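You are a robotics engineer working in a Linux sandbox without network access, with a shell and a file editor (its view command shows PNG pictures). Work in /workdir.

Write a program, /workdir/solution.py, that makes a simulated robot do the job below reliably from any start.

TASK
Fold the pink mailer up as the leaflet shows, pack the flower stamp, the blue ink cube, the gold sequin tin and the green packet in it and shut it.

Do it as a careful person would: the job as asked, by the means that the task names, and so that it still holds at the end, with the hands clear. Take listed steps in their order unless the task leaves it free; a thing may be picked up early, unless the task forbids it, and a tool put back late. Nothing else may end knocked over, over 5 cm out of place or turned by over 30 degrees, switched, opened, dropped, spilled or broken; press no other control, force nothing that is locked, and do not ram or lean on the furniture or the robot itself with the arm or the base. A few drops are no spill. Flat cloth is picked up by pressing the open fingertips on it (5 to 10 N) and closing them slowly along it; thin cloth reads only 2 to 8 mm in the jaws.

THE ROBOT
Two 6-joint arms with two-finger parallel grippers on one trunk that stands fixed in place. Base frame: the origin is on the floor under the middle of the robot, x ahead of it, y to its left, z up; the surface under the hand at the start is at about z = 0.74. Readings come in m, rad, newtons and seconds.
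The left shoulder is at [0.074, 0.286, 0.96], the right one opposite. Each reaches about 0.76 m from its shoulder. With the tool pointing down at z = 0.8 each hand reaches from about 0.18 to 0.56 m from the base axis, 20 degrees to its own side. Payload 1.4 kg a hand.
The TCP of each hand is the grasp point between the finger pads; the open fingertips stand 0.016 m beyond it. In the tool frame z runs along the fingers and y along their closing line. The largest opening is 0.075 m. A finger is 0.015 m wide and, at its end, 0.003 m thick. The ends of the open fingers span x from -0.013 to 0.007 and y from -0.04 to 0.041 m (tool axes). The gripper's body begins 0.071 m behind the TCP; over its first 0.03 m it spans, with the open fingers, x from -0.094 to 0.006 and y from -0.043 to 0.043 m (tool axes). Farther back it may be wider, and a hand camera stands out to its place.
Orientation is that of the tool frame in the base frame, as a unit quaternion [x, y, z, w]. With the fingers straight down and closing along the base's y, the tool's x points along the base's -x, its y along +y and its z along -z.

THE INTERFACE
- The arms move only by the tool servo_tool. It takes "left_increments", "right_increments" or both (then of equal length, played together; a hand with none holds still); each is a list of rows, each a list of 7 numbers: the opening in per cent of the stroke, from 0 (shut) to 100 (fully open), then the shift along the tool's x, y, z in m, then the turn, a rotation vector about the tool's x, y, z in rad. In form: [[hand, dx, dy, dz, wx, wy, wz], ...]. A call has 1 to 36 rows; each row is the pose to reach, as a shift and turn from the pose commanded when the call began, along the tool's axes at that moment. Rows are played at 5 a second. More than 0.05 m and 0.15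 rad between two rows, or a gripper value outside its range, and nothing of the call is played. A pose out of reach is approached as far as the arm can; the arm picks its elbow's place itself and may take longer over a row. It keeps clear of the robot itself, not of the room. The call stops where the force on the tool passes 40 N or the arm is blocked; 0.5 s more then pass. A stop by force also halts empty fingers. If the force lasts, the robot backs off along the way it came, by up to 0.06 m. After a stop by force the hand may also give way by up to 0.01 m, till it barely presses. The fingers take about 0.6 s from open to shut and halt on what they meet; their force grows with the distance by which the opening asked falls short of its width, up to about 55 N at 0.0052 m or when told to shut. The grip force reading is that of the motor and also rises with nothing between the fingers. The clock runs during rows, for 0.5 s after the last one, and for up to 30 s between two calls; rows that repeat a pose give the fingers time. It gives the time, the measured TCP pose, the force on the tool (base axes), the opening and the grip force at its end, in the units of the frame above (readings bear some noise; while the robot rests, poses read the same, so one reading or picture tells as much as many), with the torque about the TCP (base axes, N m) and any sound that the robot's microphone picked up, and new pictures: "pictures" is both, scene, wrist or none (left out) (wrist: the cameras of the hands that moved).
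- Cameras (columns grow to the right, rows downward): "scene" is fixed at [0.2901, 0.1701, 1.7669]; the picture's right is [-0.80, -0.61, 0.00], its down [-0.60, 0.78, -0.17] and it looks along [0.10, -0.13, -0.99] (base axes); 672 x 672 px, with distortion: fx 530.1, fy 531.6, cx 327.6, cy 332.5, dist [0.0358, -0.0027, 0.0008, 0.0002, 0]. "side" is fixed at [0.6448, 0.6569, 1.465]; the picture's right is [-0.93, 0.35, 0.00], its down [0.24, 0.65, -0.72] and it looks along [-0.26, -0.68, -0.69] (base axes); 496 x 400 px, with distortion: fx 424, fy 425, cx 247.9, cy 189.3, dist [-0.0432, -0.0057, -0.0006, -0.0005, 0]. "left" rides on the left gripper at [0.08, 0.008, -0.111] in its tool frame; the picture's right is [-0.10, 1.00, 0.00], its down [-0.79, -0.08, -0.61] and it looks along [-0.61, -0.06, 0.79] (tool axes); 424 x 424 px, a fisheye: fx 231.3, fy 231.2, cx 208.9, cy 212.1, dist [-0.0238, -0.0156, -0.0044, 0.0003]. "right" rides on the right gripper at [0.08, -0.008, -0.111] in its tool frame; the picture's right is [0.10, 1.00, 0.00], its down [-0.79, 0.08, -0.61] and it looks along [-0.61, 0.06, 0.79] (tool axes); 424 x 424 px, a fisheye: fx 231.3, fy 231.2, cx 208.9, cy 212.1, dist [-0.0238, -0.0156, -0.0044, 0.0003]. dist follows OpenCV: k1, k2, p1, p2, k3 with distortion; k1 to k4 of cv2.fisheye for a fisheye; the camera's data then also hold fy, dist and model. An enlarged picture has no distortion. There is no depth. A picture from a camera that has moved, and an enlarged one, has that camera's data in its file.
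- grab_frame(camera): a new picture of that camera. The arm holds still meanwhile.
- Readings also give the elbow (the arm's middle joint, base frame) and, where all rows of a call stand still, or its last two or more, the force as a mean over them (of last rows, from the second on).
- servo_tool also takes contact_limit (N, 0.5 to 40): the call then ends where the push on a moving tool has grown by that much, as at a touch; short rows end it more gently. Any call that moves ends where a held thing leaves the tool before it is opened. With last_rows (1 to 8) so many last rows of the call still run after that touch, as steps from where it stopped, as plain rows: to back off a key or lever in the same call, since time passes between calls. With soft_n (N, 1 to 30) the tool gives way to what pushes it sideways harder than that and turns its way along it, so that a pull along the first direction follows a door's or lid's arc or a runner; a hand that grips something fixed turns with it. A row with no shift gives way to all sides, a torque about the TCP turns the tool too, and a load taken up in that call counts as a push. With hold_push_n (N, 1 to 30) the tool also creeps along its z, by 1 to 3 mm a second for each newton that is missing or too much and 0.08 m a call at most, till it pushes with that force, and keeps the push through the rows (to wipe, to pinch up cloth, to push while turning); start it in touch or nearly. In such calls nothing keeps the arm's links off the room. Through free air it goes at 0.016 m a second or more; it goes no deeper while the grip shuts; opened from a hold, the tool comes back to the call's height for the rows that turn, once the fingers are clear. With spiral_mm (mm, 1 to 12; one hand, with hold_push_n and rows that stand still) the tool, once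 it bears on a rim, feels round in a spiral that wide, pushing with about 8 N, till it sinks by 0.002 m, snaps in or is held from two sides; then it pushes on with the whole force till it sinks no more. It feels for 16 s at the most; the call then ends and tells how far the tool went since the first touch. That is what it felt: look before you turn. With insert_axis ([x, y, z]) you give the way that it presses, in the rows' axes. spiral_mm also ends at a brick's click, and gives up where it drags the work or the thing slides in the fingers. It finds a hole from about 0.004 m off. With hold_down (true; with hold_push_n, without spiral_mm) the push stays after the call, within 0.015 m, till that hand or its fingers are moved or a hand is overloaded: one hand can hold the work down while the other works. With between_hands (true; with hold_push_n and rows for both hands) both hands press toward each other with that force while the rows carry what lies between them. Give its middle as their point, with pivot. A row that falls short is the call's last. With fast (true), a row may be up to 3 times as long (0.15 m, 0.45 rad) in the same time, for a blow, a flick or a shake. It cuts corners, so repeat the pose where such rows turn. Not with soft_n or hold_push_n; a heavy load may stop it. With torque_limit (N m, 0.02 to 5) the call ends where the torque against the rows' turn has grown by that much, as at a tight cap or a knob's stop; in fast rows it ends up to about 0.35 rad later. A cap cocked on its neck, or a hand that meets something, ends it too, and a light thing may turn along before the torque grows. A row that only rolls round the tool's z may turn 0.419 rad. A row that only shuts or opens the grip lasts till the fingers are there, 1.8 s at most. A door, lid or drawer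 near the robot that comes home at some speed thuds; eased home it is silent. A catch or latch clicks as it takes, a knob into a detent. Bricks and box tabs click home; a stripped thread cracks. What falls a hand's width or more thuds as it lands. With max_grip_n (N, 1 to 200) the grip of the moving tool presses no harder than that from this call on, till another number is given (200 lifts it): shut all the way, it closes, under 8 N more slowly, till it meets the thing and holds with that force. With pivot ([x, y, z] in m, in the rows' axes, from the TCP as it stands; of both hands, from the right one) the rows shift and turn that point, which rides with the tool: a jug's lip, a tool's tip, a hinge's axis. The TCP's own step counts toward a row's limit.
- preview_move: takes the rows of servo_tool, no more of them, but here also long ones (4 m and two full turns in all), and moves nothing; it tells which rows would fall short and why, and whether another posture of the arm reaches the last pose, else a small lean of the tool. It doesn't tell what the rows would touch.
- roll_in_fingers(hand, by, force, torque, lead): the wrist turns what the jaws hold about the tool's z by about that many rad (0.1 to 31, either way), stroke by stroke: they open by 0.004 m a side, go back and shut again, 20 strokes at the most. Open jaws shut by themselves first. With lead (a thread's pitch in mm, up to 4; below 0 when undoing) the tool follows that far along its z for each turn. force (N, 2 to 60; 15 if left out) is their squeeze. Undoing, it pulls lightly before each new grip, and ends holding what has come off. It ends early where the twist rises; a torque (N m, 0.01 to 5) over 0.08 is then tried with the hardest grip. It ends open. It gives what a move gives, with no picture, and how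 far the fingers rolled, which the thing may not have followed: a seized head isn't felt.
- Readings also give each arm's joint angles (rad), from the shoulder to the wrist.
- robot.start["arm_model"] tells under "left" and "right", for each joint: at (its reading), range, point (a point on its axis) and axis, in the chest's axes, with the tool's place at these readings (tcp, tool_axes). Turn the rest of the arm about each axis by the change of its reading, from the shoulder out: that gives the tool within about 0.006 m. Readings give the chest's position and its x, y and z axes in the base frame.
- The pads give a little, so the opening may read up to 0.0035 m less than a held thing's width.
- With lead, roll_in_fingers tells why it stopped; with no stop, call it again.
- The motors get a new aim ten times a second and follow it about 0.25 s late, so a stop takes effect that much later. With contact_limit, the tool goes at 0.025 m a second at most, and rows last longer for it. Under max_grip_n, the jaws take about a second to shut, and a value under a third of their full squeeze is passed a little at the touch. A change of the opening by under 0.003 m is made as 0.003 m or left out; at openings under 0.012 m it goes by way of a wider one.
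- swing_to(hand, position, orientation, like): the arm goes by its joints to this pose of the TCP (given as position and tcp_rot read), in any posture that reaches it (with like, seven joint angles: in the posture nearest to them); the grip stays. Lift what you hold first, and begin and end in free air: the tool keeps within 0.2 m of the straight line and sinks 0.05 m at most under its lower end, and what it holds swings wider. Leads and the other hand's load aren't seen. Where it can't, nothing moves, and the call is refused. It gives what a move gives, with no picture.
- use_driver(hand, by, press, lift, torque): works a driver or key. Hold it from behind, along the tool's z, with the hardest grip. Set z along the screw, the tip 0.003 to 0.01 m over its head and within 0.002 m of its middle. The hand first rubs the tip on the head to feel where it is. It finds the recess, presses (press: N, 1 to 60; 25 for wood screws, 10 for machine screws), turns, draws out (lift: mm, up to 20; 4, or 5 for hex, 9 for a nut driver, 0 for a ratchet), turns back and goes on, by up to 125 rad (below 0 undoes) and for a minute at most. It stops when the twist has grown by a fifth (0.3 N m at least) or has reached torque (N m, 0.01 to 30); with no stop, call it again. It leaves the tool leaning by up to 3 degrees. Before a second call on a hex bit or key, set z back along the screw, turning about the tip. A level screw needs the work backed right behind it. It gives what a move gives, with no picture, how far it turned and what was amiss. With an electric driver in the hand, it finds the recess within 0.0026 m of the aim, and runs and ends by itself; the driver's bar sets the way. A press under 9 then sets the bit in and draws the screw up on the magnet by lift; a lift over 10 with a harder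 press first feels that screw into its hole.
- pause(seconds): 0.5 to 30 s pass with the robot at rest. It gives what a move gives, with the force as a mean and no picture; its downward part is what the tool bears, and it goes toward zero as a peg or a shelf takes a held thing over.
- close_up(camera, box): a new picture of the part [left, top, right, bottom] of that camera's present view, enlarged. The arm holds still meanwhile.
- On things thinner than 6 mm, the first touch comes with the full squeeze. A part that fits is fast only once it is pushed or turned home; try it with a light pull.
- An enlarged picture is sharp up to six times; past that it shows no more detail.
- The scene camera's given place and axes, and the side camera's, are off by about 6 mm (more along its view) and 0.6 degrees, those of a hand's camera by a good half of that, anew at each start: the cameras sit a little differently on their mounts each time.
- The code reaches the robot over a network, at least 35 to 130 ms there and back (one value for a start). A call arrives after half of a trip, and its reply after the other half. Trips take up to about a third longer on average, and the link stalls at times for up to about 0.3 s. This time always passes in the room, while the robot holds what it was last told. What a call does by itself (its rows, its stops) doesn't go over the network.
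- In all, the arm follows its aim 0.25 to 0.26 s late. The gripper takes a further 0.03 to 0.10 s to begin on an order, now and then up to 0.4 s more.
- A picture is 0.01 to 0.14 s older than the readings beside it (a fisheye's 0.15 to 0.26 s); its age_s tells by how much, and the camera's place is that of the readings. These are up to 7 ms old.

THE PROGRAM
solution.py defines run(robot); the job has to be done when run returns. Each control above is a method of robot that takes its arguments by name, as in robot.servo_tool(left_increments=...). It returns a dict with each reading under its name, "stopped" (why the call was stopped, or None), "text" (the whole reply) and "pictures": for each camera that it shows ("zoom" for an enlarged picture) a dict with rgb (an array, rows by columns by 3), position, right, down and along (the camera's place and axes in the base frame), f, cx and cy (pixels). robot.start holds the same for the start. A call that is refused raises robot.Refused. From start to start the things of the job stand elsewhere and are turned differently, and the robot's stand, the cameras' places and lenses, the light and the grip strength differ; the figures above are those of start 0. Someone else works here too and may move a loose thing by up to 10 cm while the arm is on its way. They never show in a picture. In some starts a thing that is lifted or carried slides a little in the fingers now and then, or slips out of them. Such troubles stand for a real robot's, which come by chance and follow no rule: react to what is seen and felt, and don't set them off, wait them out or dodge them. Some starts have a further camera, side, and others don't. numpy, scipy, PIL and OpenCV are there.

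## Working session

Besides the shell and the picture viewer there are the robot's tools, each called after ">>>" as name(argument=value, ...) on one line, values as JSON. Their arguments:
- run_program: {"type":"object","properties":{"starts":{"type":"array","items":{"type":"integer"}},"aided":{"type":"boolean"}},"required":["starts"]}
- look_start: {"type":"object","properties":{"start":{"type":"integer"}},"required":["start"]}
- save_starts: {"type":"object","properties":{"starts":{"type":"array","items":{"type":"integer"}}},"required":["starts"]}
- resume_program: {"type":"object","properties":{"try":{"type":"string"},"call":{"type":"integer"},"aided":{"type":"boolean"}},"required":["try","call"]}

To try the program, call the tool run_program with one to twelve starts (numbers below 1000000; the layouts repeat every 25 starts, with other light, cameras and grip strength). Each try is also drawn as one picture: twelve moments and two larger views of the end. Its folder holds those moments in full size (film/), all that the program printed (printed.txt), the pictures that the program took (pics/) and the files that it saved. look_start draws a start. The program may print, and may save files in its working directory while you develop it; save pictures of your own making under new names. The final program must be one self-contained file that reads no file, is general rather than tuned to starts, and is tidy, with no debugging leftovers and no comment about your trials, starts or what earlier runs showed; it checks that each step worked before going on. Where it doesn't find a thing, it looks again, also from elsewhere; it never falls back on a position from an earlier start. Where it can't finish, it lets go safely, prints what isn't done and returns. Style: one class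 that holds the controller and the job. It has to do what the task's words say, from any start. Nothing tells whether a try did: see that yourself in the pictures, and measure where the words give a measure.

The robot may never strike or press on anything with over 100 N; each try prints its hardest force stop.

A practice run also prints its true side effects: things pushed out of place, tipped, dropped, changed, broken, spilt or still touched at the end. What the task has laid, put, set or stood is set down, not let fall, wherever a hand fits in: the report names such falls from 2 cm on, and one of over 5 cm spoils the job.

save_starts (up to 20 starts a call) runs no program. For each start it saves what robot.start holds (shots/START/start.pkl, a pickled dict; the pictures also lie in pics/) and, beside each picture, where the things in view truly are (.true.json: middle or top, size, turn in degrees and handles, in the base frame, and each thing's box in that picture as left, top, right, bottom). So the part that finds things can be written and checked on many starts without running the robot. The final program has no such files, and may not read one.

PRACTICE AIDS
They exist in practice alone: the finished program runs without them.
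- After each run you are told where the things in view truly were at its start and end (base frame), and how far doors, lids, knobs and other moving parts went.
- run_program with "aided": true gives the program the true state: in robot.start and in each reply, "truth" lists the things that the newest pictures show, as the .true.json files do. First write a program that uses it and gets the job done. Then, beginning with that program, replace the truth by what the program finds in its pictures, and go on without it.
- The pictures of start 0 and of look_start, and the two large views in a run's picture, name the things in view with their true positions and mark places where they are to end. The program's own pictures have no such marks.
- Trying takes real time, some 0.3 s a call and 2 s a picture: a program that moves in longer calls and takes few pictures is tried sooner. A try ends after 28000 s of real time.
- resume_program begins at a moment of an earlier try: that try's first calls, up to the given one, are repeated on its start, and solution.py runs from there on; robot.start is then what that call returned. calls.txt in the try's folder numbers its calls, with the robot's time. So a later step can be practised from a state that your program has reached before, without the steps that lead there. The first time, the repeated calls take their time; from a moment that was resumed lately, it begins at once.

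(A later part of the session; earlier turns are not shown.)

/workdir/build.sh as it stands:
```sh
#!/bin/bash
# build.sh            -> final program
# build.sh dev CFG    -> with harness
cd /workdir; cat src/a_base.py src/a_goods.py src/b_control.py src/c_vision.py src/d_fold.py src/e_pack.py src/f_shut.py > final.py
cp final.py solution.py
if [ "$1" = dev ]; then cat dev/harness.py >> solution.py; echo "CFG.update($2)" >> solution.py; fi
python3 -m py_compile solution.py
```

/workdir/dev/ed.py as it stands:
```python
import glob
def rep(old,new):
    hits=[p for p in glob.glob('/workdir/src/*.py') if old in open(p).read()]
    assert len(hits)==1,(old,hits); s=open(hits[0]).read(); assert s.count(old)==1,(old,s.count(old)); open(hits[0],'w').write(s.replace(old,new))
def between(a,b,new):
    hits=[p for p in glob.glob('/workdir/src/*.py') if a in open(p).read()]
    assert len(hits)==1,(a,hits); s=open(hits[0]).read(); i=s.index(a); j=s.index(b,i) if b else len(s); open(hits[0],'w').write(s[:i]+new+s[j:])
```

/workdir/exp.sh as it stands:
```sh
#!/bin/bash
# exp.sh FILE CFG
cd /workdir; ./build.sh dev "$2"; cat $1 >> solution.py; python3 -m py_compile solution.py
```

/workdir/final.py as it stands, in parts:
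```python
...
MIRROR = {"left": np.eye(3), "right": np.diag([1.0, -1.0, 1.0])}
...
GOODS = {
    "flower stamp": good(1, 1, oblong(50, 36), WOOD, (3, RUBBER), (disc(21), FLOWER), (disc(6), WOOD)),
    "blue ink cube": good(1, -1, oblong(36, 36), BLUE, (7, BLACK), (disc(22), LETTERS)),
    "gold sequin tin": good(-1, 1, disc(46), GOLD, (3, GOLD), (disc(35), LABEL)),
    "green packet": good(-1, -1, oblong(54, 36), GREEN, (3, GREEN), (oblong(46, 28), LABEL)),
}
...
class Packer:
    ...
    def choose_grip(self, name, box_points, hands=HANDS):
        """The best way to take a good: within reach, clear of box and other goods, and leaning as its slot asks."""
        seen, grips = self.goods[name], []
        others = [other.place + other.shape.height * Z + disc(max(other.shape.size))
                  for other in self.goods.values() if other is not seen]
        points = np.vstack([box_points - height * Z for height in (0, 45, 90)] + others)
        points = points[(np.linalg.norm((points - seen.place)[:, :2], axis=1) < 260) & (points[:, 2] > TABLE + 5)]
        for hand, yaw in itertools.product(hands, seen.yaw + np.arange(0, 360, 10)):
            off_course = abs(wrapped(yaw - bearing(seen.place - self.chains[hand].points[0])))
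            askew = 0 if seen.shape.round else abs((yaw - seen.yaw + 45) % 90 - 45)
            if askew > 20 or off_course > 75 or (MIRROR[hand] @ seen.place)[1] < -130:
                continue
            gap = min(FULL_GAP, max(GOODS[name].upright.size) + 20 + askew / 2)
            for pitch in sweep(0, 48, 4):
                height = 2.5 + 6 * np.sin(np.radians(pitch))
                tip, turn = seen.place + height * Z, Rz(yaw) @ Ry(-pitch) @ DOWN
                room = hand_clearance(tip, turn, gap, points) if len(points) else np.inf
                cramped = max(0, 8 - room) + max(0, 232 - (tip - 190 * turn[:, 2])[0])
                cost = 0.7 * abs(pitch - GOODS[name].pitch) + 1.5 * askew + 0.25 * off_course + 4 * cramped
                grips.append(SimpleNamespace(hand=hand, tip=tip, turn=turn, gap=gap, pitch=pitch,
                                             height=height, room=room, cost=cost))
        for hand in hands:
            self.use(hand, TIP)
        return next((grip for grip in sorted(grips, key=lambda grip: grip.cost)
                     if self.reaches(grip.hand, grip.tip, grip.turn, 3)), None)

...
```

>>> resume_program(try="118_start2012", call=290, aided=true)

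```text
start 2012: the program ran to its end; ended at 948 s after 341 calls; force stops 0; side effects: swap tin was dropped, not set down; gold sequin tin was let fall 9 cm into its place; picture: runs/131_start2012/film.png
truly, at the start (base frame, m): pink mailer middle [0.445, 0.045, 0.741], turned -89.0 degrees; flower stamp middle [0.395, -0.292, 0.757], turned -95.0 degrees; pink mailer inside top [0.449, 0.045, 0.743], turned -89.0 degrees; blue ink cube middle [0.467, -0.305, 0.757], turned -109.0 degrees; gold sequin tin middle [0.54, -0.319, 0.757], turned -101.0 degrees; green packet middle [0.611, -0.332, 0.757], turned -97.0 degrees; pink mailer right inner wall middle [0.45, -0.154, 0.741], turned to 0.0 degrees (shut 90.0, open 0.0); pink mailer right front ear middle [0.357, -0.08, 0.741], turned to -0.0 degrees (shut 90.0, open 0.0); pink mailer front wall middle [0.353, 0.043, 0.741], turned to 0.0 degrees (shut 90.0, open 0.0); pink mailer right wall top middle [0.449, -0.12, 0.741], turned to 0.0 degrees (shut 90.0, open 0.0); swap goods board middle [0.503, -0.312, 0.744], turned -101.0 degrees; pink mailer right outer wall middle [0.449, -0.085, 0.741], turned to 0.0 degrees (shut 90.0, open 0.0); pink mailer left front ear middle [0.351, 0.165, 0.741], turned to -0.0 degrees (shut 90.0, open 0.0); pink mailer left outer wall middle [0.442, 0.175, 0.741], turned to 0.0 degrees (shut 90.0, open 0.0); pink mailer right back ear middle [0.54, -0.075, 0.741], turned to 0.0 degrees (shut 90.0, open 0.0); pink mailer left wall top middle [0.441, 0.21, 0.741], turned to 0.0 degrees (shut 90.0, open 0.0)
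truly, at the end (base frame, m): pink mailer middle [0.414, 0.071, 0.741], turned -81.0 degrees; flower stamp middle [0.435, 0.112, 0.751], turned 8.0 degrees; pink mailer inside top [0.417, 0.072, 0.743], turned -81.0 degrees; blue ink cube middle [0.452, 0.044, 0.751], turned -171.0 degrees; gold sequin tin middle [0.396, -0.09, 0.748], turned -78.0 degrees; green packet middle [0.611, -0.332, 0.757], turned -97.0 degrees; pink mailer left lid wing middle [0.475, 0.192, 0.863], turned to 0.7 degrees (shut 90.0, open 0.0); pink mailer right wall top middle [0.428, -0.023, 0.805], turned to 89.7 degrees (shut 90.0, open 0.0); pink mailer right lid wing middle [0.508, -0.026, 0.863], turned to 0.2 degrees (shut 90.0, open 0.0); pink mailer left wall top middle [0.399, 0.166, 0.804], turned to 90.9 degrees (shut 90.0, open 0.0); pink mailer right outer wall middle [0.428, -0.026, 0.773], turned to 89.6 degrees (shut 90.0, open 0.0); pink mailer left outer wall middle [0.399, 0.169, 0.773], turned to 89.6 degrees (shut 90.0, open 0.0); pink mailer right inner wall middle [0.427, -0.019, 0.774], turned to 89.6 degrees (shut 90.0, open 0.0); pink mailer left inner wall middle [0.4, 0.162, 0.773], turned to 88.5 degrees (shut 90.0, open 0.0); pink mailer lid middle [0.491, 0.083, 0.862], turned to -15.2 degrees (shut 90.0, open 0.0); pink mailer front wall middle [0.353, 0.062, 0.773], turned to 90.4 degrees (shut 90.0, open 0.0)
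truly, parts that move: pink mailer right inner wall turns from 90 (shut) to 0 (open) degrees: 0 at the start, 0 to 89.6 on the way, 89.6 at the end; pink mailer right front ear turns from 90 (shut) to 0 (open) degrees: -0 at the start, -0 to 89.5 on the way, 89.5 at the end; pink mailer front wall turns from 90 (shut) to 0 (open) degrees: 0 at the start, 0 to 90.4 on the way, 90.4 at the end; pink mailer right wall top turns from 90 (shut) to 0 (open) degrees: 0 at the start, 0 to 89.8 on the way, 89.7 at the end; pink mailer right outer wall turns from 90 (shut) to 0 (open) degrees: 0 at the start, 0 to 89.6 on the way, 89.6 at the end; pink mailer left front ear turns from 90 (shut) to 0 (open) degrees: -0 at the start, -0 to -0 on the way, -0 at the end; pink mailer left outer wall turns from 90 (shut) to 0 (open) degrees: 0 at the start, 0 to 89.6 on the way, 89.6 at the end; pink mailer right back ear turns from 90 (shut) to 0 (open) degrees: 0 at the start, 0 to 0 on the way, 0 at the end
resumed 118_start2012 10
dropped flower stamp [0.336, -0.13, 0.748] 84.0 180 313
   FALLEN flower stamp #341 0.90 [ 335. -131.  740.] 85 h=17 54s ([0.336, -0.13, 0.748], 84.0, 180)
dropped blue ink cube [0.324, -0.05, 0.748] -175.0 0 394
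trouble a pose was out of reach
trouble a pose was out of reach
Trouble with packing the blue ink cube: a pose was out of reach.
While letting go: a pose was out of reach.
dropped gold sequin tin [0.396, -0.09, 0.748] -78.0 0 509
trouble a pose was out of reach
trouble a pose was out of reach
Trouble with packing the gold sequin tin: a pose was out of reach.
Trouble with packing the gold sequin tin: a pose was out of reach.
Trouble with packing the gold sequin tin: a pose was out of reach.
Trouble with packing the gold sequin tin: a pose was out of reach.
GAVE UP at 12
```

```bash
cd /workdir && sed -n '/^dropped blue/,$p' runs/131_start2012/log.txt | grep -v "rest l\| see .*none\|^  File\|^    \|all front" | cut -c1-190 | head -70
```

```text
dropped blue ink cube [0.324, -0.05, 0.748] -175.0 0 394
#395 t=655.7 rest r tip=[ -20.3 -198.6  130.8] err=[-0.1  0.6  0.8] rot=0.5 F=[-0.2  0.3  0.1] gap=75.0 G=0 q=[ 18  23  98  50  59 -78]
   see blue ink cube #397 scene 0.90 [324. -53. 740.] 5 h=17 d=[ 0. -3.] dyaw=0 foot=0.74 tilt=0 age=0 1.2s
#398 t=659.5 rest r tip=[ -20.2 -199.   130.7] err=[0.  0.2 0.7] rot=0.4 F=[-0.4 -0.4  0.8] gap=75.0 G=0 q=[ 18  23  98  50  59 -78]
#399 t=663.9 approach l tip=[-98.5 -12.3  63.9] err=[0. 0. 0.] rot=0.0 F=[-0.2  2.   0.1] gap=61.2 G=0 q=[ 52  34  98  47  92 -41]
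trouble a pose was out of reach
#400 t=665.4 release l tip=[-98.1  -9.9  64.6] err=[0.4 2.4 0.7] rot=0.3 F=[0.3 0.7 0.4] gap=67.2 G=0 q=[ 52  33  98  47  93 -41]
#401 t=666.6 withdraw l tip=[-97.  -10.6 112.4] err=[ 1.4  1.6 -1.5] rot=0.4 F=[ 0.5  0.4 -0.3] gap=67.2 G=0 q=[ 52  30  92  57  93 -41]
#402 t=667.6 rise l tip=[-96.7 -11.  114.8] err=[ 1.7  1.2 -0.2] rot=0.3 F=[ 1.2 -1.1 -0.7] gap=67.2 G=0 q=[ 52  29  92  57  93 -41]
#405 t=671.5 release r tip=[ -19.7 -198.9  130.7] err=[-0.1 -0.  -0.5] rot=0.1 F=[-1.5  0.3  0.1] gap=75.0 G=0 q=[ 18  24  98  50  59 -78]
#406 t=672.7 withdraw r tip=[ -20.2 -223.8  173.3] err=[ 1.   0.3 -1. ] rot=0.5 F=[-1.6  0.8 -0. ] gap=75.0 G=0 q=[ 14  21  91  62  59 -82]
#407 t=673.7 rise r tip=[ -19.3 -223.7  174.4] err=[1.9 0.4 0.1] rot=0.4 F=[-1.   0.7 -0.4] gap=75.0 G=0 q=[ 14  21  91  62  59 -82]
#408 t=674.7 rest r tip=[ -20.3 -199.2  131.8] err=[-0.1  0.1  1.8] rot=0.1 F=[1.  0.3 1.1] gap=75.0 G=0 q=[ 18  24  97  51  60 -78]
#410 t=676.2 rest r tip=[ -20.7 -199.2  130.7] err=[-0.4  0.   0.7] rot=0.3 F=[-0.6 -0.3  0.7] gap=75.0 G=0 q=[ 18  24  97  51  60 -78]
   see blue ink cube #412 scene 0.91 [324. -53. 740.] 5 h=17 d=[ 0. -3.] dyaw=0 foot=0.74 tilt=0 age=0 0.3s
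#413 t=678.9 rest r tip=[ -20.7 -199.2  130.7] err=[-0.4  0.   0.7] rot=0.3 F=[-0.9 -0.7  0.1] gap=75.0 G=0 q=[ 18  24  97  51  60 -78]
#414 t=683.3 approach l tip=[-98.3 -12.7  62.6] err=[0. 0. 0.] rot=0.0 F=[ 0.3  1.3 -0.1] gap=61.2 G=0 q=[ 52  34  98  47  92 -41]
trouble a pose was out of reach
#415 t=684.7 release l tip=[-97.8 -12.3  62.6] err=[0.5 0.4 0. ] rot=0.2 F=[-0.8  0.2 -0.1] gap=67.2 G=0 q=[ 52  34  98  47  92 -41]
#416 t=685.9 withdraw l tip=[-99.5 -10.4 110.5] err=[-1.2  2.  -2.1] rot=0.3 F=[0.3 1.5 0.4] gap=67.2 G=0 q=[ 52  29  93  56  92 -41]
#417 t=686.8 rise l tip=[-99.  -11.3 112.9] err=[-0.8  1.1 -2.1] rot=0.3 F=[ 0.3 -0.3 -0.1] gap=67.2 G=0 q=[ 52  29  93  57  92 -41]
#420 t=690.8 release r tip=[ -21.1 -199.5  129.2] err=[-0.4 -0.3 -1.5] rot=0.2 F=[ 0.   0.1 -0.7] gap=75.0 G=0 q=[ 18  24  98  51  59 -78]
#421 t=691.9 withdraw r tip=[ -20.1 -224.6  171.8] err=[ 1.7 -0.5 -2.2] rot=0.2 F=[ 0.5  0.5 -0.3] gap=75.0 G=0 q=[ 14  22  91  62  59 -82]
#422 t=692.9 rise r tip=[ -20.1 -224.6  171.8] err=[ 1.7 -0.5 -2.2] rot=0.2 F=[-0.4  0.2 -0.6] gap=75.0 G=0 q=[ 14  22  91  62  59 -82]
#423 t=693.9 rest r tip=[ -19.4 -198.1  129.4] err=[ 0.8  1.2 -0.6] rot=0.3 F=[1.5 0.3 0.7] gap=75.0 G=0 q=[ 18  24  98  50  59 -78]
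#425 t=695.4 rest r tip=[ -19.7 -198.9  130. ] err=[ 0.5  0.3 -0. ] rot=0.3 F=[ 0.7 -1.1 -0.5] gap=75.0 G=0 q=[ 18  24  98  50  59 -78]
  look22 #429 share=0.90 box=[406.4  65.7   8.1] d=[-0.6 -2.3  0.1] tilt=0.0 lid=-14/-15
#430 t=698.5 rest r tip=[ -20.7 -198.6  130.2] err=[0.1 0.6 0.2] rot=0.4 F=[-0.8  0.4  0.1] gap=75.0 G=0 q=[ 18  24  98  50  59 -78]
   see blue ink cube #432 scene 0.91 [324. -53. 740.] 5 h=17 d=[ 0. -3.] dyaw=0 foot=0.74 tilt=0 age=0 0.3s
#433 t=701.1 rest r tip=[ -20.7 -198.6  130.2] err=[0.1 0.6 0.2] rot=0.4 F=[-1.4 -0.3  0.2] gap=75.0 G=0 q=[ 18  24  98  50  59 -78]
#434 t=705.5 approach l tip=[-98.1 -10.5  62.5] err=[0. 0. 0.] rot=0.0 F=[-0.4  0.7  0.1] gap=61.2 G=0 q=[ 52  34  98  47  92 -42]
   self.travel({hand: lane + [goal]}, **options)
RuntimeError: a pose was out of reach

#435 t=706.9 release l tip=[-98.2 -10.3  61.8] err=[-0.1  0.2 -0.8] rot=0.4 F=[-0.7 -0.3  0.1] gap=67.2 G=0 q=[ 52  34  98  47  93 -41]
#436 t=707.9 withdraw l tip=[-98.3 -10.2  67.8] err=[0. 0. 0.] rot=0.0 F=[ 0.1 -0.4 -0.3] gap=67.2 G=0 q=[ 52  33  98  48  93 -41]
#437 t=709.0 rise l tip=[-97.7 -10.7 116.2] err=[ 0.6 -0.5  1.2] rot=0.0 F=[ 0.   0.2 -0.6] gap=67.2 G=0 q=[ 52  29  92  58  93 -41]
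#440 t=713.0 release r tip=[ -19.7 -197.6  131.2] err=[1.  1.  1.1] rot=0.2 F=[-1.2 -0.1  0.2] gap=75.0 G=0 q=[ 18  24  98  50  59 -78]
#441 t=714.2 withdraw r tip=[ -21.9 -224.4  172.6] err=[ 0.3 -0.6 -0.7] rot=0.5 F=[ 0.4 -0.6 -0.8] gap=75.0 G=0 q=[ 14  21  91  62  59 -82]
#442 t=715.1 rise r tip=[ -22.  -224.4  172.3] err=[ 0.2 -0.6 -1.1] rot=0.6 F=[-0.2  0.2 -1.4] gap=75.0 G=0 q=[ 14  21  91  62  59 -82]
#443 t=716.1 rest r tip=[ -19.2 -197.6  131. ] err=[1.5 1.6 1. ] rot=0.2 F=[-0.1  0.1  0.5] gap=75.0 G=0 q=[ 18  24  97  51  60 -78]
  look23 #448 share=0.91 box=[408.6  65.6   8.3] d=[-0.4 -2.4 -0.7] tilt=0.0 
#449 t=719.7 rest r tip=[ -20.6 -199.   130.8] err=[0.9 0.1 0.8] rot=0.2 F=[-1.9  0.7 -0.2] gap=75.0 G=0 q=[ 17  24  97  51  59 -78]
  look24 #453 share=0.90 box=[408.7  65.4   8.3] d=[-0.3 -2.6 -0.7] tilt=0.0 lid=-14/-15
#454 t=722.7 rest r tip=[ -20.8 -198.9  130.9] err=[0.8 0.2 0.9] rot=0.2 F=[-1.6 -0.5 -0.2] gap=75.0 G=0 q=[ 17  24  97  51  59 -78]
   see blue ink cube #456 scene 0.91 [324. -53. 740.] 5 h=17 d=[ 0. -3.] dyaw=0 foot=0.74 tilt=0 age=0 0.3s
#457 t=725.4 rest r tip=[ -20.8 -198.9  130.9] err=[0.8 0.2 0.9] rot=0.2 F=[-1.1 -0.   0.4] gap=75.0 G=0 q=[ 17  24  97  51  59 -78]
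#458 t=730.6 approach r tip=[-102.7 -102.7   94.6] err=[-1.8  2.3  1.2] rot=0.3 F=[ 0.  -0.5  0. ] gap=57.3 G=0 q=[ 49  14 120  24 108  38]
   see blue ink cube #460 right 0.83 [323. -55. 740.] 5 h=17 d=[-1. -5.] dyaw=0 foot=0.74 tilt=0 age=0 0.3s
#461 t=734.7 approach r tip=[-101.4 -106.4    5.5] err=[0.4 0.4 0.2] rot=0.3 F=[-1.1  0.6 -0.7] gap=57.3 G=0 q=[ 48  28 127   4 108  38]
#462 t=738.1 carry r tip=[-101.  -106.1    5.6] err=[0.8 0.7 0.3] rot=0.3 F=[0.2 0.8 0.2] gap=35.6 G=17 q=[ 48  28 127   4 108  38]
#463 t=739.0 carry r tip=[-102.4 -107.1   32.8] err=[-0.6 -0.3 -2.5] rot=0.2 F=[ 0.3 -0.5 -1.8] gap=35.6 G=17 q=[ 48  23 126  10 108  38]
#464 t=742.2 put_in r tip=[ -24.8 -222.2   44.2] err=[ 0.2 -2.2 -0.8] rot=0.3 F=[-1.  -1.   0.3] gap=35.6 G=16 q=[ 25  19 137 -14 100  11]
  look25 #468 share=0.90 box=[408.5  65.3   8.3] d=[-0.5 -2.7 -0.7] tilt=0.0 
#469 t=747.3 put_in r tip=[ 25.6 -34.5  97.1] err=[-0.4 -0.5  0.8] rot=0.6 F=[-1.  -0.6 -0.6] gap=35.4 G=16 q=[ 48  36  94  18 113  30]
#470 t=748.8 put_in r tip=[ 24.3 -33.9  35.3] err=[-1.7  0.1  1. ] rot=0.4 F=[-0.7 -0.6 -0.1] gap=35.4 G=17 q=[ 48  43  98   7 113  30]
#471 t=750.2 set_down r tip=[ 36.2 -34.1  20.8] err=[ 0.3 -0.   0.5] rot=0.2 F=[-0.7  0.  -0.5] gap=35.4 G=17 q=[ 47  46  95   6 113  29]
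#472 t=751.2 set_down r tip=[ 35.9 -33.3  15.4] err=[-0.   0.7  2.1] rot=0.2 F=[0.4 0.4 3. ] gap=35.4 G=16 q=[ 47  47  95   5 112  29]
#473 t=752.2 set_down r tip=[ 38.8 -31.7  14.8] err=[2.8 2.3 6.5] rot=1.0 F=[-0.9 -1.2  6.9] gap=35.4 G=17 q=[ 47  47  95   4 112  29]
#474 t=753.2 set_down r tip=[ 40.6 -31.3  14.7] err=[4.6 2.7 9.4] rot=1.4 F=[-3.  -0.4  9. ] gap=35.6 G=18 q=[ 47  47  95   3 113  29]
#475 t=754.9 set_down r tip=[ 39.2 -32.9   9.8] err=[3.2 1.1 4.5] rot=0.8 F=[-1.4  0.   1.7] gap=44.5 G=0 q=[ 47  48  95   3 113  29]
#476 t=756.5 rise r tip=[ 33.4 -33.7  99.5] err=[-2.6  0.3 -0.5] rot=0.4 F=[ 0.4 -0.8 -0.7] gap=44.7 G=0 q=[ 47  37  91  20 113  29]
#477 t=757.9 put_in r tip=[ -26.4 -100.   113.3] err=[-1.4  0.  -1.7] rot=0.4 F=[ 0.6  1.  -0.8] gap=44.7 G=0 q=[ 45  18 116  12 112  28]
#478 t=760.7 rest r tip=[ -20.9 -199.5  129.8] err=[ 0.7 -0.4 -0.2] rot=0.3 F=[-1.3  0.8  0.7] gap=72.7 G=0 q=[ 17  24  97  51  59 -78]
   see blue ink cube #480 scene 0.56 [452.1  41.9 743. ] 10 h=17 d=[ 0.1 -2.1] dyaw=1 foot=0.743 tilt=0 age=0 0.3s
== 12 packing the gold sequin tin @480 t=762.1 real=282
#481 t=763.2 rest r tip=[ -20.9 -199.5  129.8] err=[ 0.7 -0.4 -0.2] rot=0.3 F=[-1.   1.3  0.3] gap=72.7 G=0 q=[ 17  24  97  51  59 -78]
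  look26 #485 share=0.90 box=[413.   68.3   8.3] d=[-1.  -2.7 -0.7] tilt=0.0 lid=-14/-15
#486 t=766.3 rest r tip=[ -21.  -199.9  129.1] err=[ 0.6 -0.9 -0.9] rot=0.2 F=[-1.3 -0.1 -0.1] gap=72.7 G=0 q=[ 18  26  95  52  60 -78]
#491 t=771.8 rest r tip=[ -20.1 -199.8  130.4] err=[ 1.5 -0.7  0.4] rot=0.1 F=[-1.7  0.4 -0. ] gap=72.7 G=0 q=[ 18  26  95  52  60 -78]
```

```bash
cd /workdir && sed -n '/^dropped gold/,$p' runs/131_start2012/log.txt | grep -v "rest l\| see .*none\|all front" | cut -c1-190 | head -90; head -3 runs/131_start2012/calls.txt; grep -n "reach" runs/131_start2012/calls.txt | head
```

```text
dropped gold sequin tin [0.396, -0.09, 0.748] -78.0 0 509
#510 t=806.4 rest r tip=[ -22.4 -198.5  128.6] err=[-0.9  0.6 -1.4] rot=0.5 F=[ 0.5 -0.7 -0.3] gap=75.0 G=0 q=[ 18  26  95  52  59 -78]
   see gold sequin tin #512 scene 0.89 [396. -92. 740.] 0 h=17 d=[ 0. -2.] dyaw=-12 foot=0.74 tilt=0 age=0 1.2s
#513 t=810.3 rest r tip=[ -23.1 -198.6  128. ] err=[-1.6  0.5 -2. ] rot=0.6 F=[ 0.1  0.6 -1. ] gap=75.0 G=0 q=[ 18  26  96  52  59 -78]
#514 t=815.5 approach l tip=[-42.5 -83.6  80. ] err=[0. 0. 0.] rot=0.0 F=[ 1.1 -1.5  0.1] gap=66.2 G=0 q=[46 39 84 39 91 -3]
trouble a pose was out of reach
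#515 t=816.9 release l tip=[-42.4 -82.7  79.5] err=[ 0.1  0.9 -0.5] rot=0.5 F=[-0.  -0.2  1.1] gap=72.2 G=0 q=[46 39 84 39 91 -2]
#516 t=818.1 withdraw l tip=[-49.2 -67.6 124.3] err=[ 0.4  4.1 -3.7] rot=1.4 F=[ 0.8 -1.2 -2.5] gap=72.2 G=0 q=[45 34 83 47 92 -2]
#517 t=819.1 rise l tip=[-49.5 -67.6 124.8] err=[ 0.2  4.2 -3.3] rot=1.2 F=[ 0.3 -0.7 -1.7] gap=72.2 G=0 q=[45 34 83 47 92 -2]
#520 t=823.7 release r tip=[ -22.6 -197.8  128.8] err=[0.  0.7 0.7] rot=0.2 F=[ 1.2  0.4 -0.2] gap=75.0 G=0 q=[ 18  26  95  52  59 -78]
#521 t=824.9 withdraw r tip=[ -22.9 -221.7  172.9] err=[0.8 1.9 1.6] rot=0.6 F=[ 0.3  0.4 -0.9] gap=75.0 G=0 q=[ 14  23  89  62  59 -81]
#522 t=825.9 rise r tip=[ -22.6 -222.5  172.9] err=[1.1 1.1 1.6] rot=0.7 F=[ 1.3  0.4 -0.7] gap=75.0 G=0 q=[ 14  23  89  62  59 -81]
#523 t=826.9 rest r tip=[ -19.6 -197.6  132.1] err=[1.9 1.5 2.1] rot=0.6 F=[ 1.8 -0.8  0.2] gap=75.0 G=0 q=[ 18  25  95  51  60 -77]
#525 t=828.4 rest r tip=[ -21.7 -198.8  130.6] err=[-0.2  0.3  0.6] rot=0.3 F=[-1.7 -0.1 -0.3] gap=75.0 G=0 q=[ 18  26  95  52  60 -78]
   see gold sequin tin #527 scene 0.89 [396. -92. 740.] 0 h=17 d=[ 0. -2.] dyaw=-12 foot=0.74 tilt=0 age=0 0.3s
#528 t=831.2 rest r tip=[ -21.7 -198.8  130.6] err=[-0.2  0.3  0.6] rot=0.3 F=[-1.   0.5 -0.4] gap=75.0 G=0 q=[ 18  26  95  52  60 -78]
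#529 t=836.0 approach l tip=[-42.2 -81.4  77.8] err=[0. 0. 0.] rot=0.0 F=[ 0.4  1.2 -0. ] gap=65.0 G=0 q=[45 39 85 39 91 -3]
trouble a pose was out of reach
#530 t=837.4 release l tip=[-41.2 -81.5  78.8] err=[ 1.  -0.1  1. ] rot=0.3 F=[-0.7  1.5  0.1] gap=71.0 G=0 q=[45 39 85 39 91 -3]
#531 t=838.5 withdraw l tip=[-46.9 -68.7 124.2] err=[ 2.4  0.7 -1.7] rot=1.0 F=[ 0.9 -0.2 -1.4] gap=71.0 G=0 q=[45 34 83 47 91 -3]
#532 t=839.5 rise l tip=[-46.9 -68.1 124.5] err=[ 2.4  1.3 -1.4] rot=1.0 F=[-0.7 -0.5  0.2] gap=71.0 G=0 q=[45 34 83 47 91 -3]
#535 t=843.7 release r tip=[ -21.8 -198.9  130.1] err=[ 0.1 -0.1  0.2] rot=0.2 F=[-1.  -0.1  1.1] gap=75.0 G=0 q=[ 18  26  95  52  59 -78]
#536 t=844.9 withdraw r tip=[ -24.4 -224.3  172.2] err=[-1.4 -0.6 -1. ] rot=0.2 F=[-1.7  0.8 -1.1] gap=75.0 G=0 q=[ 14  23  89  63  59 -82]
#537 t=845.8 rise r tip=[ -23.9 -224.3  173.1] err=[-0.8 -0.6 -0.1] rot=0.2 F=[-1.2 -0.3 -0.1] gap=75.0 G=0 q=[ 14  23  89  63  59 -82]
#538 t=846.8 rest r tip=[ -20.5 -201.1  132.8] err=[ 1.  -2.   2.8] rot=0.3 F=[0.3 0.5 0.4] gap=75.0 G=0 q=[ 17  25  95  52  59 -78]
#540 t=848.4 rest r tip=[ -21.2 -198.3  131.2] err=[0.3 0.8 1.2] rot=0.4 F=[ 0.5 -1.2  0.6] gap=75.0 G=0 q=[ 18  25  95  51  59 -78]
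  look27 #544 share=0.90 box=[413.2  69.1   8.2] d=[-0.8 -1.9 -0.8] tilt=0.0 lid=-14/-15
#545 t=851.4 rest r tip=[ -21.6 -199.2  130.7] err=[-0.5 -0.1  0.7] rot=0.3 F=[0.4 0.2 0.3] gap=75.0 G=0 q=[ 18  25  96  51  59 -78]
   see gold sequin tin #547 scene 0.89 [396. -92. 740.] 0 h=17 d=[ 0. -2.] dyaw=-12 foot=0.74 tilt=0 age=0 0.3s
#548 t=854.2 rest r tip=[ -21.7 -199.3  130.3] err=[-0.6 -0.1  0.3] rot=0.3 F=[ 0.4 -0.3  0.6] gap=75.0 G=0 q=[ 18  25  96  51  59 -78]
#549 t=859.0 approach l tip=[-40.2 -82.   79. ] err=[0. 0. 0.] rot=0.0 F=[-1.3  2.   0.4] gap=65.0 G=0 q=[45 39 84 39 91 -3]
   self.travel({hand: lane + [goal]}, **options)
    ~~~~~~~~~~~^^^^^^^^^^^^^^^^^^^^^^^^^^^^^^^^^^
  File "solution.py", line 1922, in travel
    try: Packer.travel(s,ways,**kw)
         ~~~~~~~~~~~~~^^^^^^^^^^^^^
  File "solution.py", line 699, in travel
    self.play({hand: poses + poses[-1:] * dwell for hand, (poses, _) in plans.items()},
    ~~~~~~~~~^^^^^^^^^^^^^^^^^^^^^^^^^^^^^^^^^^^^^^^^^^^^^^^^^^^^^^^^^^^^^^^^^^^^^^^^^^
              {} if grip is None else {"max_grip_n": grip})
              ^^^^^^^^^^^^^^^^^^^^^^^^^^^^^^^^^^^^^^^^^^^^^
  File "solution.py", line 690, in play
    raise RuntimeError(reply["stopped"] or "a pose was out of reach")
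RuntimeError: a pose was out of reach

#550 t=860.5 release l tip=[-41.2 -81.6  78.6] err=[-1.   0.4 -0.4] rot=0.3 F=[ 1.2 -1.7  0. ] gap=71.0 G=0 q=[45 39 85 39 91 -2]
#551 t=861.7 withdraw l tip=[-47.3 -69.1 126.9] err=[ 0.2  1.1 -0.2] rot=0.5 F=[ 0.6 -0.6 -1.4] gap=71.0 G=0 q=[45 33 83 47 91 -3]
#552 t=862.7 rise l tip=[-47.4 -69.  126.1] err=[ 0.1  1.2 -1. ] rot=0.5 F=[ 0.8 -0.2 -1.7] gap=71.0 G=0 q=[45 33 83 47 91 -3]
#555 t=866.9 release r tip=[ -21.4 -198.8  130.2] err=[ 0.4  0.4 -0.1] rot=0.1 F=[-0.9 -0.4 -0.4] gap=75.0 G=0 q=[ 18  25  95  51  59 -78]
#556 t=868.2 withdraw r tip=[ -22.2 -221.4  172.1] err=[ 0.9  3.  -1.4] rot=0.3 F=[ 1.1 -0.9  0.3] gap=75.0 G=0 q=[ 15  23  89  62  59 -81]
#557 t=869.2 rise r tip=[ -21.6 -221.7  172.5] err=[ 1.5  2.8 -0.9] rot=0.4 F=[-0.7 -0.2 -0.4] gap=75.0 G=0 q=[ 15  23  89  62  59 -81]
#558 t=870.2 rest r tip=[ -21.3 -198.7  129.1] err=[-0.1  0.4 -0.9] rot=0.2 F=[-0.   0.4  0.9] gap=75.0 G=0 q=[ 18  25  96  51  60 -77]
  look28 #563 share=0.91 box=[413.3  68.6   8.1] d=[-0.7 -2.4 -0.9] tilt=0.0 
#564 t=873.8 rest r tip=[ -21.  -198.5  130.3] err=[-0.1  0.6  0.3] rot=0.2 F=[0.2 0.4 0. ] gap=75.0 G=0 q=[ 18  25  96  51  59 -77]
  look29 #568 share=0.91 box=[413.4  68.8   8.1] d=[-0.6 -2.2 -0.9] tilt=0.0 lid=-14/-15
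#569 t=876.8 rest r tip=[ -20.2 -198.5  130.6] err=[0.8 0.6 0.6] rot=0.2 F=[-0.9  0.8  0.2] gap=75.0 G=0 q=[ 18  25  95  51  59 -77]
   see gold sequin tin #571 scene 0.89 [396. -92. 740.] 0 h=17 d=[ 0. -2.] dyaw=-12 foot=0.74 tilt=0 age=0 0.3s
#572 t=879.6 rest r tip=[ -20.2 -198.5  130.6] err=[0.8 0.6 0.6] rot=0.2 F=[-0.7 -0.6 -0. ] gap=75.0 G=0 q=[ 18  25  95  51  59 -77]
#573 t=884.6 approach l tip=[-39.9 -83.3  82.5] err=[0. 0. 0.] rot=0.0 F=[ 0.7  0.8 -0.1] gap=65.9 G=0 q=[45 39 84 40 91 -3]
   self.travel({hand: lane + [goal]}, **options)
    ~~~~~~~~~~~^^^^^^^^^^^^^^^^^^^^^^^^^^^^^^^^^^
  File "solution.py", line 1922, in travel
    try: Packer.travel(s,ways,**kw)
         ~~~~~~~~~~~~~^^^^^^^^^^^^^
  File "solution.py", line 699, in travel
    self.play({hand: poses + poses[-1:] * dwell for hand, (poses, _) in plans.items()},
    ~~~~~~~~~^^^^^^^^^^^^^^^^^^^^^^^^^^^^^^^^^^^^^^^^^^^^^^^^^^^^^^^^^^^^^^^^^^^^^^^^^^
              {} if grip is None else {"max_grip_n": grip})
              ^^^^^^^^^^^^^^^^^^^^^^^^^^^^^^^^^^^^^^^^^^^^^
  File "solution.py", line 690, in play
    raise RuntimeError(reply["stopped"] or "a pose was out of reach")
RuntimeError: a pose was out of reach

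#574 t=886.1 release l tip=[-39.2 -83.8  82.5] err=[ 0.7 -0.5  0. ] rot=0.3 F=[-0.5  1.   1. ] gap=72.0 G=0 q=[45 39 83 40 91 -3]
#575 t=887.3 withdraw l tip=[-45.6 -69.7 127.3] err=[ 1.5  1.7 -3.2] rot=1.1 F=[-0.2  0.2 -2.7] gap=72.0 G=0 q=[45 34 81 48 92 -3]
#576 t=888.3 rise l tip=[-45.7 -69.5 126.5] err=[ 1.4  1.9 -4. ] rot=1.2 F=[ 0.5  0.  -2.3] gap=72.0 G=0 q=[45 34 81 48 92 -3]
#579 t=893.0 release r tip=[ -21.8 -197.6  131.1] err=[-1.9  0.9  0.2] rot=0.5 F=[-0.7  0.3  0.2] gap=75.0 G=0 q=[ 18  25  95  52  59 -77]
#580 t=894.1 withdraw r tip=[ -21.8 -222.5  173. ] err=[-0.4  1.1 -1. ] rot=0.5 F=[-0.2  0.5 -0.8] gap=75.0 G=0 q=[ 14  23  89  63  59 -81]
#581 t=895.1 rise r tip=[ -21.9 -222.5  172.3] err=[-0.5  1.1 -1.8] rot=0.6 F=[0.6 0.3 0.4] gap=75.0 G=0 q=[ 14  23  89  63  59 -81]
#582 t=896.1 rest r tip=[ -22.2 -196.4  131.6] err=[-1.3  2.7  1.6] rot=0.4 F=[ 0.6 -1.1 -0.3] gap=75.0 G=0 q=[ 18  25  95  52  60 -77]
  look30 #587 share=0.91 box=[413.5  68.5   8.2] d=[-0.5 -2.5 -0.8] tilt=0.0 
#588 t=899.7 rest r tip=[ -21.2 -198.8  129.2] err=[-0.   0.4 -0.8] rot=0.2 F=[ 2.   0.7 -0.5] gap=75.0 G=0 q=[ 18  26  95  51  60 -77]
  look31 #592 share=0.90 box=[413.6  68.6   8.2] d=[-0.4 -2.4 -0.8] tilt=0.0 lid=-14/-15
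#593 t=902.7 rest r tip=[ -20.5 -198.4  129.8] err=[ 0.4  0.7 -0.2] rot=0.1 F=[0.3 0.1 0.6] gap=75.0 G=0 q=[ 18  26  95  51  60 -77]
   see gold sequin tin #595 scene 0.89 [397. -92. 740.] 10 h=17 d=[ 1. -2.] dyaw=-2 foot=0.74 tilt=0 age=0 0.3s
#596 t=905.4 rest r tip=[ -20.5 -198.4  129.8] err=[ 0.4  0.7 -0.2] rot=0.1 F=[0.4 1.1 0.2] gap=75.0 G=0 q=[ 18  26  95  51  60 -77]
#597 t=910.2 approach l tip=[-38.8 -81.1  79.6] err=[0. 0. 0.] rot=0.0 F=[-0.8  1.8 -0.4] gap=65.0 G=0 q=[45 39 84 40 91 -3]
   self.travel({hand: lane + [goal]}, **options)
    ~~~~~~~~~~~^^^^^^^^^^^^^^^^^^^^^^^^^^^^^^^^^^
  File "solution.py", line 1922, in travel
1 2.4 s servo_tool
2 3.2 s swing_to
3 4.0 s swing_to
```

```bash
cd /workdir && python3 - <<'E'
exec(open('/workdir/dev/ed.py').read())
rep('''            if askew > 20 or off_course > 75 or (MIRROR[hand] @ seen.place)[1] < -130:
                continue
''','''            across = (MIRROR[hand] @ (self.places["pack"] - seen.place))[1]
            if askew > 20 or off_course > 75 or across > 78:
                continue
''')
rep('''                cost = 0.7 * abs(pitch - GOODS[name].pitch) + 1.5 * askew + 0.25 * off_course + 4 * cramped
''','''                cost = (0.7 * abs(pitch - GOODS[name].pitch) + 1.5 * askew + 0.25 * off_course + 4 * cramped
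                        + 0.1 * max(0.0, across))
''')
E
./exp.sh dev/exp41.py "resume=('118_start2012',10),seed=3,loud=False,ys=(100,150)"
```

```text
(no output)
```

>>> resume_program(try="118_start2012", call=290, aided=true)

```text
start 2012: the program ran to its end; ended at 1127 s after 359 calls; force stops 0; side effects: swap tin was dropped, not set down; gold sequin tin was let fall 7 cm into its place; picture: runs/132_start2012/film.png
truly, at the start (base frame, m): pink mailer middle [0.445, 0.045, 0.741], turned -89.0 degrees; flower stamp middle [0.395, -0.292, 0.757], turned -95.0 degrees; pink mailer inside top [0.449, 0.045, 0.743], turned -89.0 degrees; blue ink cube middle [0.467, -0.305, 0.757], turned -109.0 degrees; gold sequin tin middle [0.54, -0.319, 0.757], turned -101.0 degrees; green packet middle [0.611, -0.332, 0.757], turned -97.0 degrees; pink mailer right inner wall middle [0.45, -0.154, 0.741], turned to 0.0 degrees (shut 90.0, open 0.0); pink mailer right front ear middle [0.357, -0.08, 0.741], turned to -0.0 degrees (shut 90.0, open 0.0); pink mailer front wall middle [0.353, 0.043, 0.741], turned to 0.0 degrees (shut 90.0, open 0.0); pink mailer right wall top middle [0.449, -0.12, 0.741], turned to 0.0 degrees (shut 90.0, open 0.0); swap goods board middle [0.503, -0.312, 0.744], turned -101.0 degrees; pink mailer right outer wall middle [0.449, -0.085, 0.741], turned to 0.0 degrees (shut 90.0, open 0.0); pink mailer left front ear middle [0.351, 0.165, 0.741], turned to -0.0 degrees (shut 90.0, open 0.0); pink mailer left outer wall middle [0.442, 0.175, 0.741], turned to 0.0 degrees (shut 90.0, open 0.0); pink mailer right back ear middle [0.54, -0.075, 0.741], turned to 0.0 degrees (shut 90.0, open 0.0); pink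 mailer left wall top middle [0.441, 0.21, 0.741], turned to 0.0 degrees (shut 90.0, open 0.0)
truly, at the end (base frame, m): pink mailer middle [0.41, 0.07, 0.741], turned -82.0 degrees; flower stamp middle [0.433, 0.11, 0.761], turned 8.0 degrees; pink mailer inside top [0.413, 0.071, 0.743], turned -82.0 degrees; blue ink cube middle [0.438, 0.04, 0.761], turned -169.0 degrees; gold sequin tin middle [0.399, -0.06, 0.762], turned -123.0 degrees; green packet middle [0.611, -0.332, 0.757], turned -97.0 degrees; pink mailer left lid wing middle [0.471, 0.191, 0.863], turned to 0.7 degrees (shut 90.0, open 0.0); pink mailer right wall top middle [0.423, -0.024, 0.805], turned to 89.8 degrees (shut 90.0, open 0.0); pink mailer left wall top middle [0.396, 0.164, 0.804], turned to 91.0 degrees (shut 90.0, open 0.0); pink mailer right lid wing middle [0.504, -0.028, 0.863], turned to 0.2 degrees (shut 90.0, open 0.0); pink mailer right outer wall middle [0.424, -0.028, 0.773], turned to 89.6 degrees (shut 90.0, open 0.0); pink mailer left outer wall middle [0.395, 0.167, 0.773], turned to 89.6 degrees (shut 90.0, open 0.0); pink mailer right inner wall middle [0.423, -0.02, 0.774], turned to 89.6 degrees (shut 90.0, open 0.0); pink mailer left inner wall middle [0.396, 0.16, 0.773], turned to 88.4 degrees (shut 90.0, open 0.0); pink mailer lid middle [0.487, 0.081, 0.862], turned to -15.2 degrees (shut 90.0, open 0.0); pink mailer front wall middle [0.349, 0.061, 0.773], turned to 90.2 degrees (shut 90.0, open 0.0)
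truly, parts that move: pink mailer right inner wall turns from 90 (shut) to 0 (open) degrees: 0 at the start, 0 to 89.6 on the way, 89.6 at the end; pink mailer right front ear turns from 90 (shut) to 0 (open) degrees: -0 at the start, -0 to 89.5 on the way, 89.5 at the end; pink mailer front wall turns from 90 (shut) to 0 (open) degrees: 0 at the start, 0 to 90.2 on the way, 90.2 at the end; pink mailer right wall top turns from 90 (shut) to 0 (open) degrees: 0 at the start, 0 to 89.8 on the way, 89.8 at the end; pink mailer right outer wall turns from 90 (shut) to 0 (open) degrees: 0 at the start, 0 to 89.6 on the way, 89.6 at the end; pink mailer left front ear turns from 90 (shut) to 0 (open) degrees: -0 at the start, -0 to 89.5 on the way, 89.5 at the end; pink mailer left outer wall turns from 90 (shut) to 0 (open) degrees: 0 at the start, 0 to 89.6 on the way, 89.6 at the end; pink mailer right back ear turns from 90 (shut) to 0 (open) degrees: 0 at the start, 0 to 89.5 on the way, 89.5 at the end
resumed 118_start2012 10
dropped flower stamp [0.334, -0.076, 0.758] 29.0 90 313
   FALLEN flower stamp #341 0.78 [334. -81. 740.] 210 h=36 52s ([0.334, -0.076, 0.758], 29.0, 90)
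dropped blue ink cube [0.351, -0.128, 0.748] -100.0 0 394
dropped blue ink cube [0.368, -0.06, 0.758] -65.0 90 412
dropped gold sequin tin [0.399, -0.06, 0.762] -123.0 80 493
Trouble with packing the gold sequin tin: the gold sequin tin cannot be seen.
Trouble with packing the gold sequin tin: the gold sequin tin cannot be seen.
Trouble with packing the gold sequin tin: the gold sequin tin cannot be seen.
Trouble with packing the gold sequin tin: the gold sequin tin cannot be seen.
GAVE UP at 12
```

```bash
cd /workdir && grep -E "see .* [01]\.[0-9][0-9] |^==|dropped|FALLEN" runs/132_start2012/log.txt | cut -c1-170; ls runs/132_start2012/views*; f=$(ls runs/132_start2012/views* | sed -n 2p); python3 dev/fallen.py $f "gold sequin tin"
```

```text
== 10 packing the flower stamp @290 t=470.6 real=0
   see flower stamp #298 scene 0.66 [ 393. -292.  749.] 80 h=17 d=[-2.  0.] dyaw=-5 foot=0.749 tilt=0 age=0 0.3s
   see flower stamp #302 right 0.79 [ 389. -293.  749.] 85 h=17 d=[-6. -1.] dyaw=0 foot=0.749 tilt=0 age=0 0.3s
dropped flower stamp [0.334, -0.076, 0.758] 29.0 90 313
   FALLEN flower stamp #341 0.78 [334. -81. 740.] 210 h=36 52s ([0.334, -0.076, 0.758], 29.0, 90)
   see flower stamp #345 right 0.73 [334. -81. 740.] 210 h=36 d=[ 0. -5.] dyaw=1 foot=0.74 tilt=90 age=0 0.5s
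   see flower stamp #365 scene 0.73 [428.7 103.4 743. ] 210 h=36 d=[-1.3 -4.6] dyaw=22 foot=0.743 tilt=90 age=0 0.5s
== 11 packing the blue ink cube @365 t=612.1 real=166
   see blue ink cube #379 scene 0.90 [ 466. -308.  749.] 70 h=17 d=[-1. -3.] dyaw=-1 foot=0.749 tilt=0 age=0 0.3s
   see blue ink cube #383 right 0.88 [ 462. -305.  749.] 75 h=17 d=[-5.  0.] dyaw=4 foot=0.749 tilt=0 age=0 0.3s
dropped blue ink cube [0.351, -0.128, 0.748] -100.0 0 394
   see blue ink cube #397 scene 0.88 [ 350. -131.  740.] 80 h=17 d=[-1. -3.] dyaw=0 foot=0.74 tilt=0 age=0 1.1s
   see blue ink cube #401 right 0.73 [ 348. -135.  740.] 80 h=17 d=[-3. -7.] dyaw=0 foot=0.74 tilt=0 age=0 0.3s
dropped blue ink cube [0.368, -0.06, 0.758] -65.0 90 412
   see blue ink cube #421 right 0.67 [364. -55. 740.] 15 h=17 d=[-4.  5.] dyaw=-10 foot=0.74 tilt=90 age=0 0.3s
   see blue ink cube #425 right 0.63 [365. -57. 740.] 10 h=17 d=[-3.  3.] dyaw=-15 foot=0.74 tilt=90 age=0 0.3s
   see blue ink cube #464 right 0.52 [447.6  36.7 743. ] 0 h=17 d=[ 9.6 -3.3] dyaw=-11 foot=0.743 tilt=90 age=0 0.3s
== 12 packing the gold sequin tin @464 t=760.8 real=298
   see gold sequin tin #478 scene 0.88 [ 538. -321.  749.] 10 h=17 d=[-2. -2.] dyaw=21 foot=0.749 tilt=0 age=0 0.3s
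   see gold sequin tin #482 right 0.81 [ 542. -322.  749.] 10 h=17 d=[ 2. -3.] dyaw=21 foot=0.749 tilt=0 age=0 0.3s
dropped gold sequin tin [0.399, -0.06, 0.762] -123.0 80 493
runs/132_start2012/views_341.pkl
runs/132_start2012/views_521.pkl
runs/132_start2012/views_561.pkl
runs/132_start2012/views_601.pkl
runs/132_start2012/views_641.pkl
gold sequin tin [0.399, -0.06, 0.762] -123.0 80 36s
   0.29 6s j2 h46 0.68 oc0.16 e2 y185 [399. -62. 740.]
   0.29 3s j2 h46 0.68 oc0.16 e2 y185 [399. -62. 740.]
   0.29 0s j2 h46 0.68 oc0.15 e2 y185 [399. -62. 740.]
   0.21 9s j0 h17 0.38 oc0.08 e260 y5 [ 370. -318.  740.]
   0.21 3s j0 h17 0.39 oc0.08 e260 y0 [ 370. -318.  740.]
```

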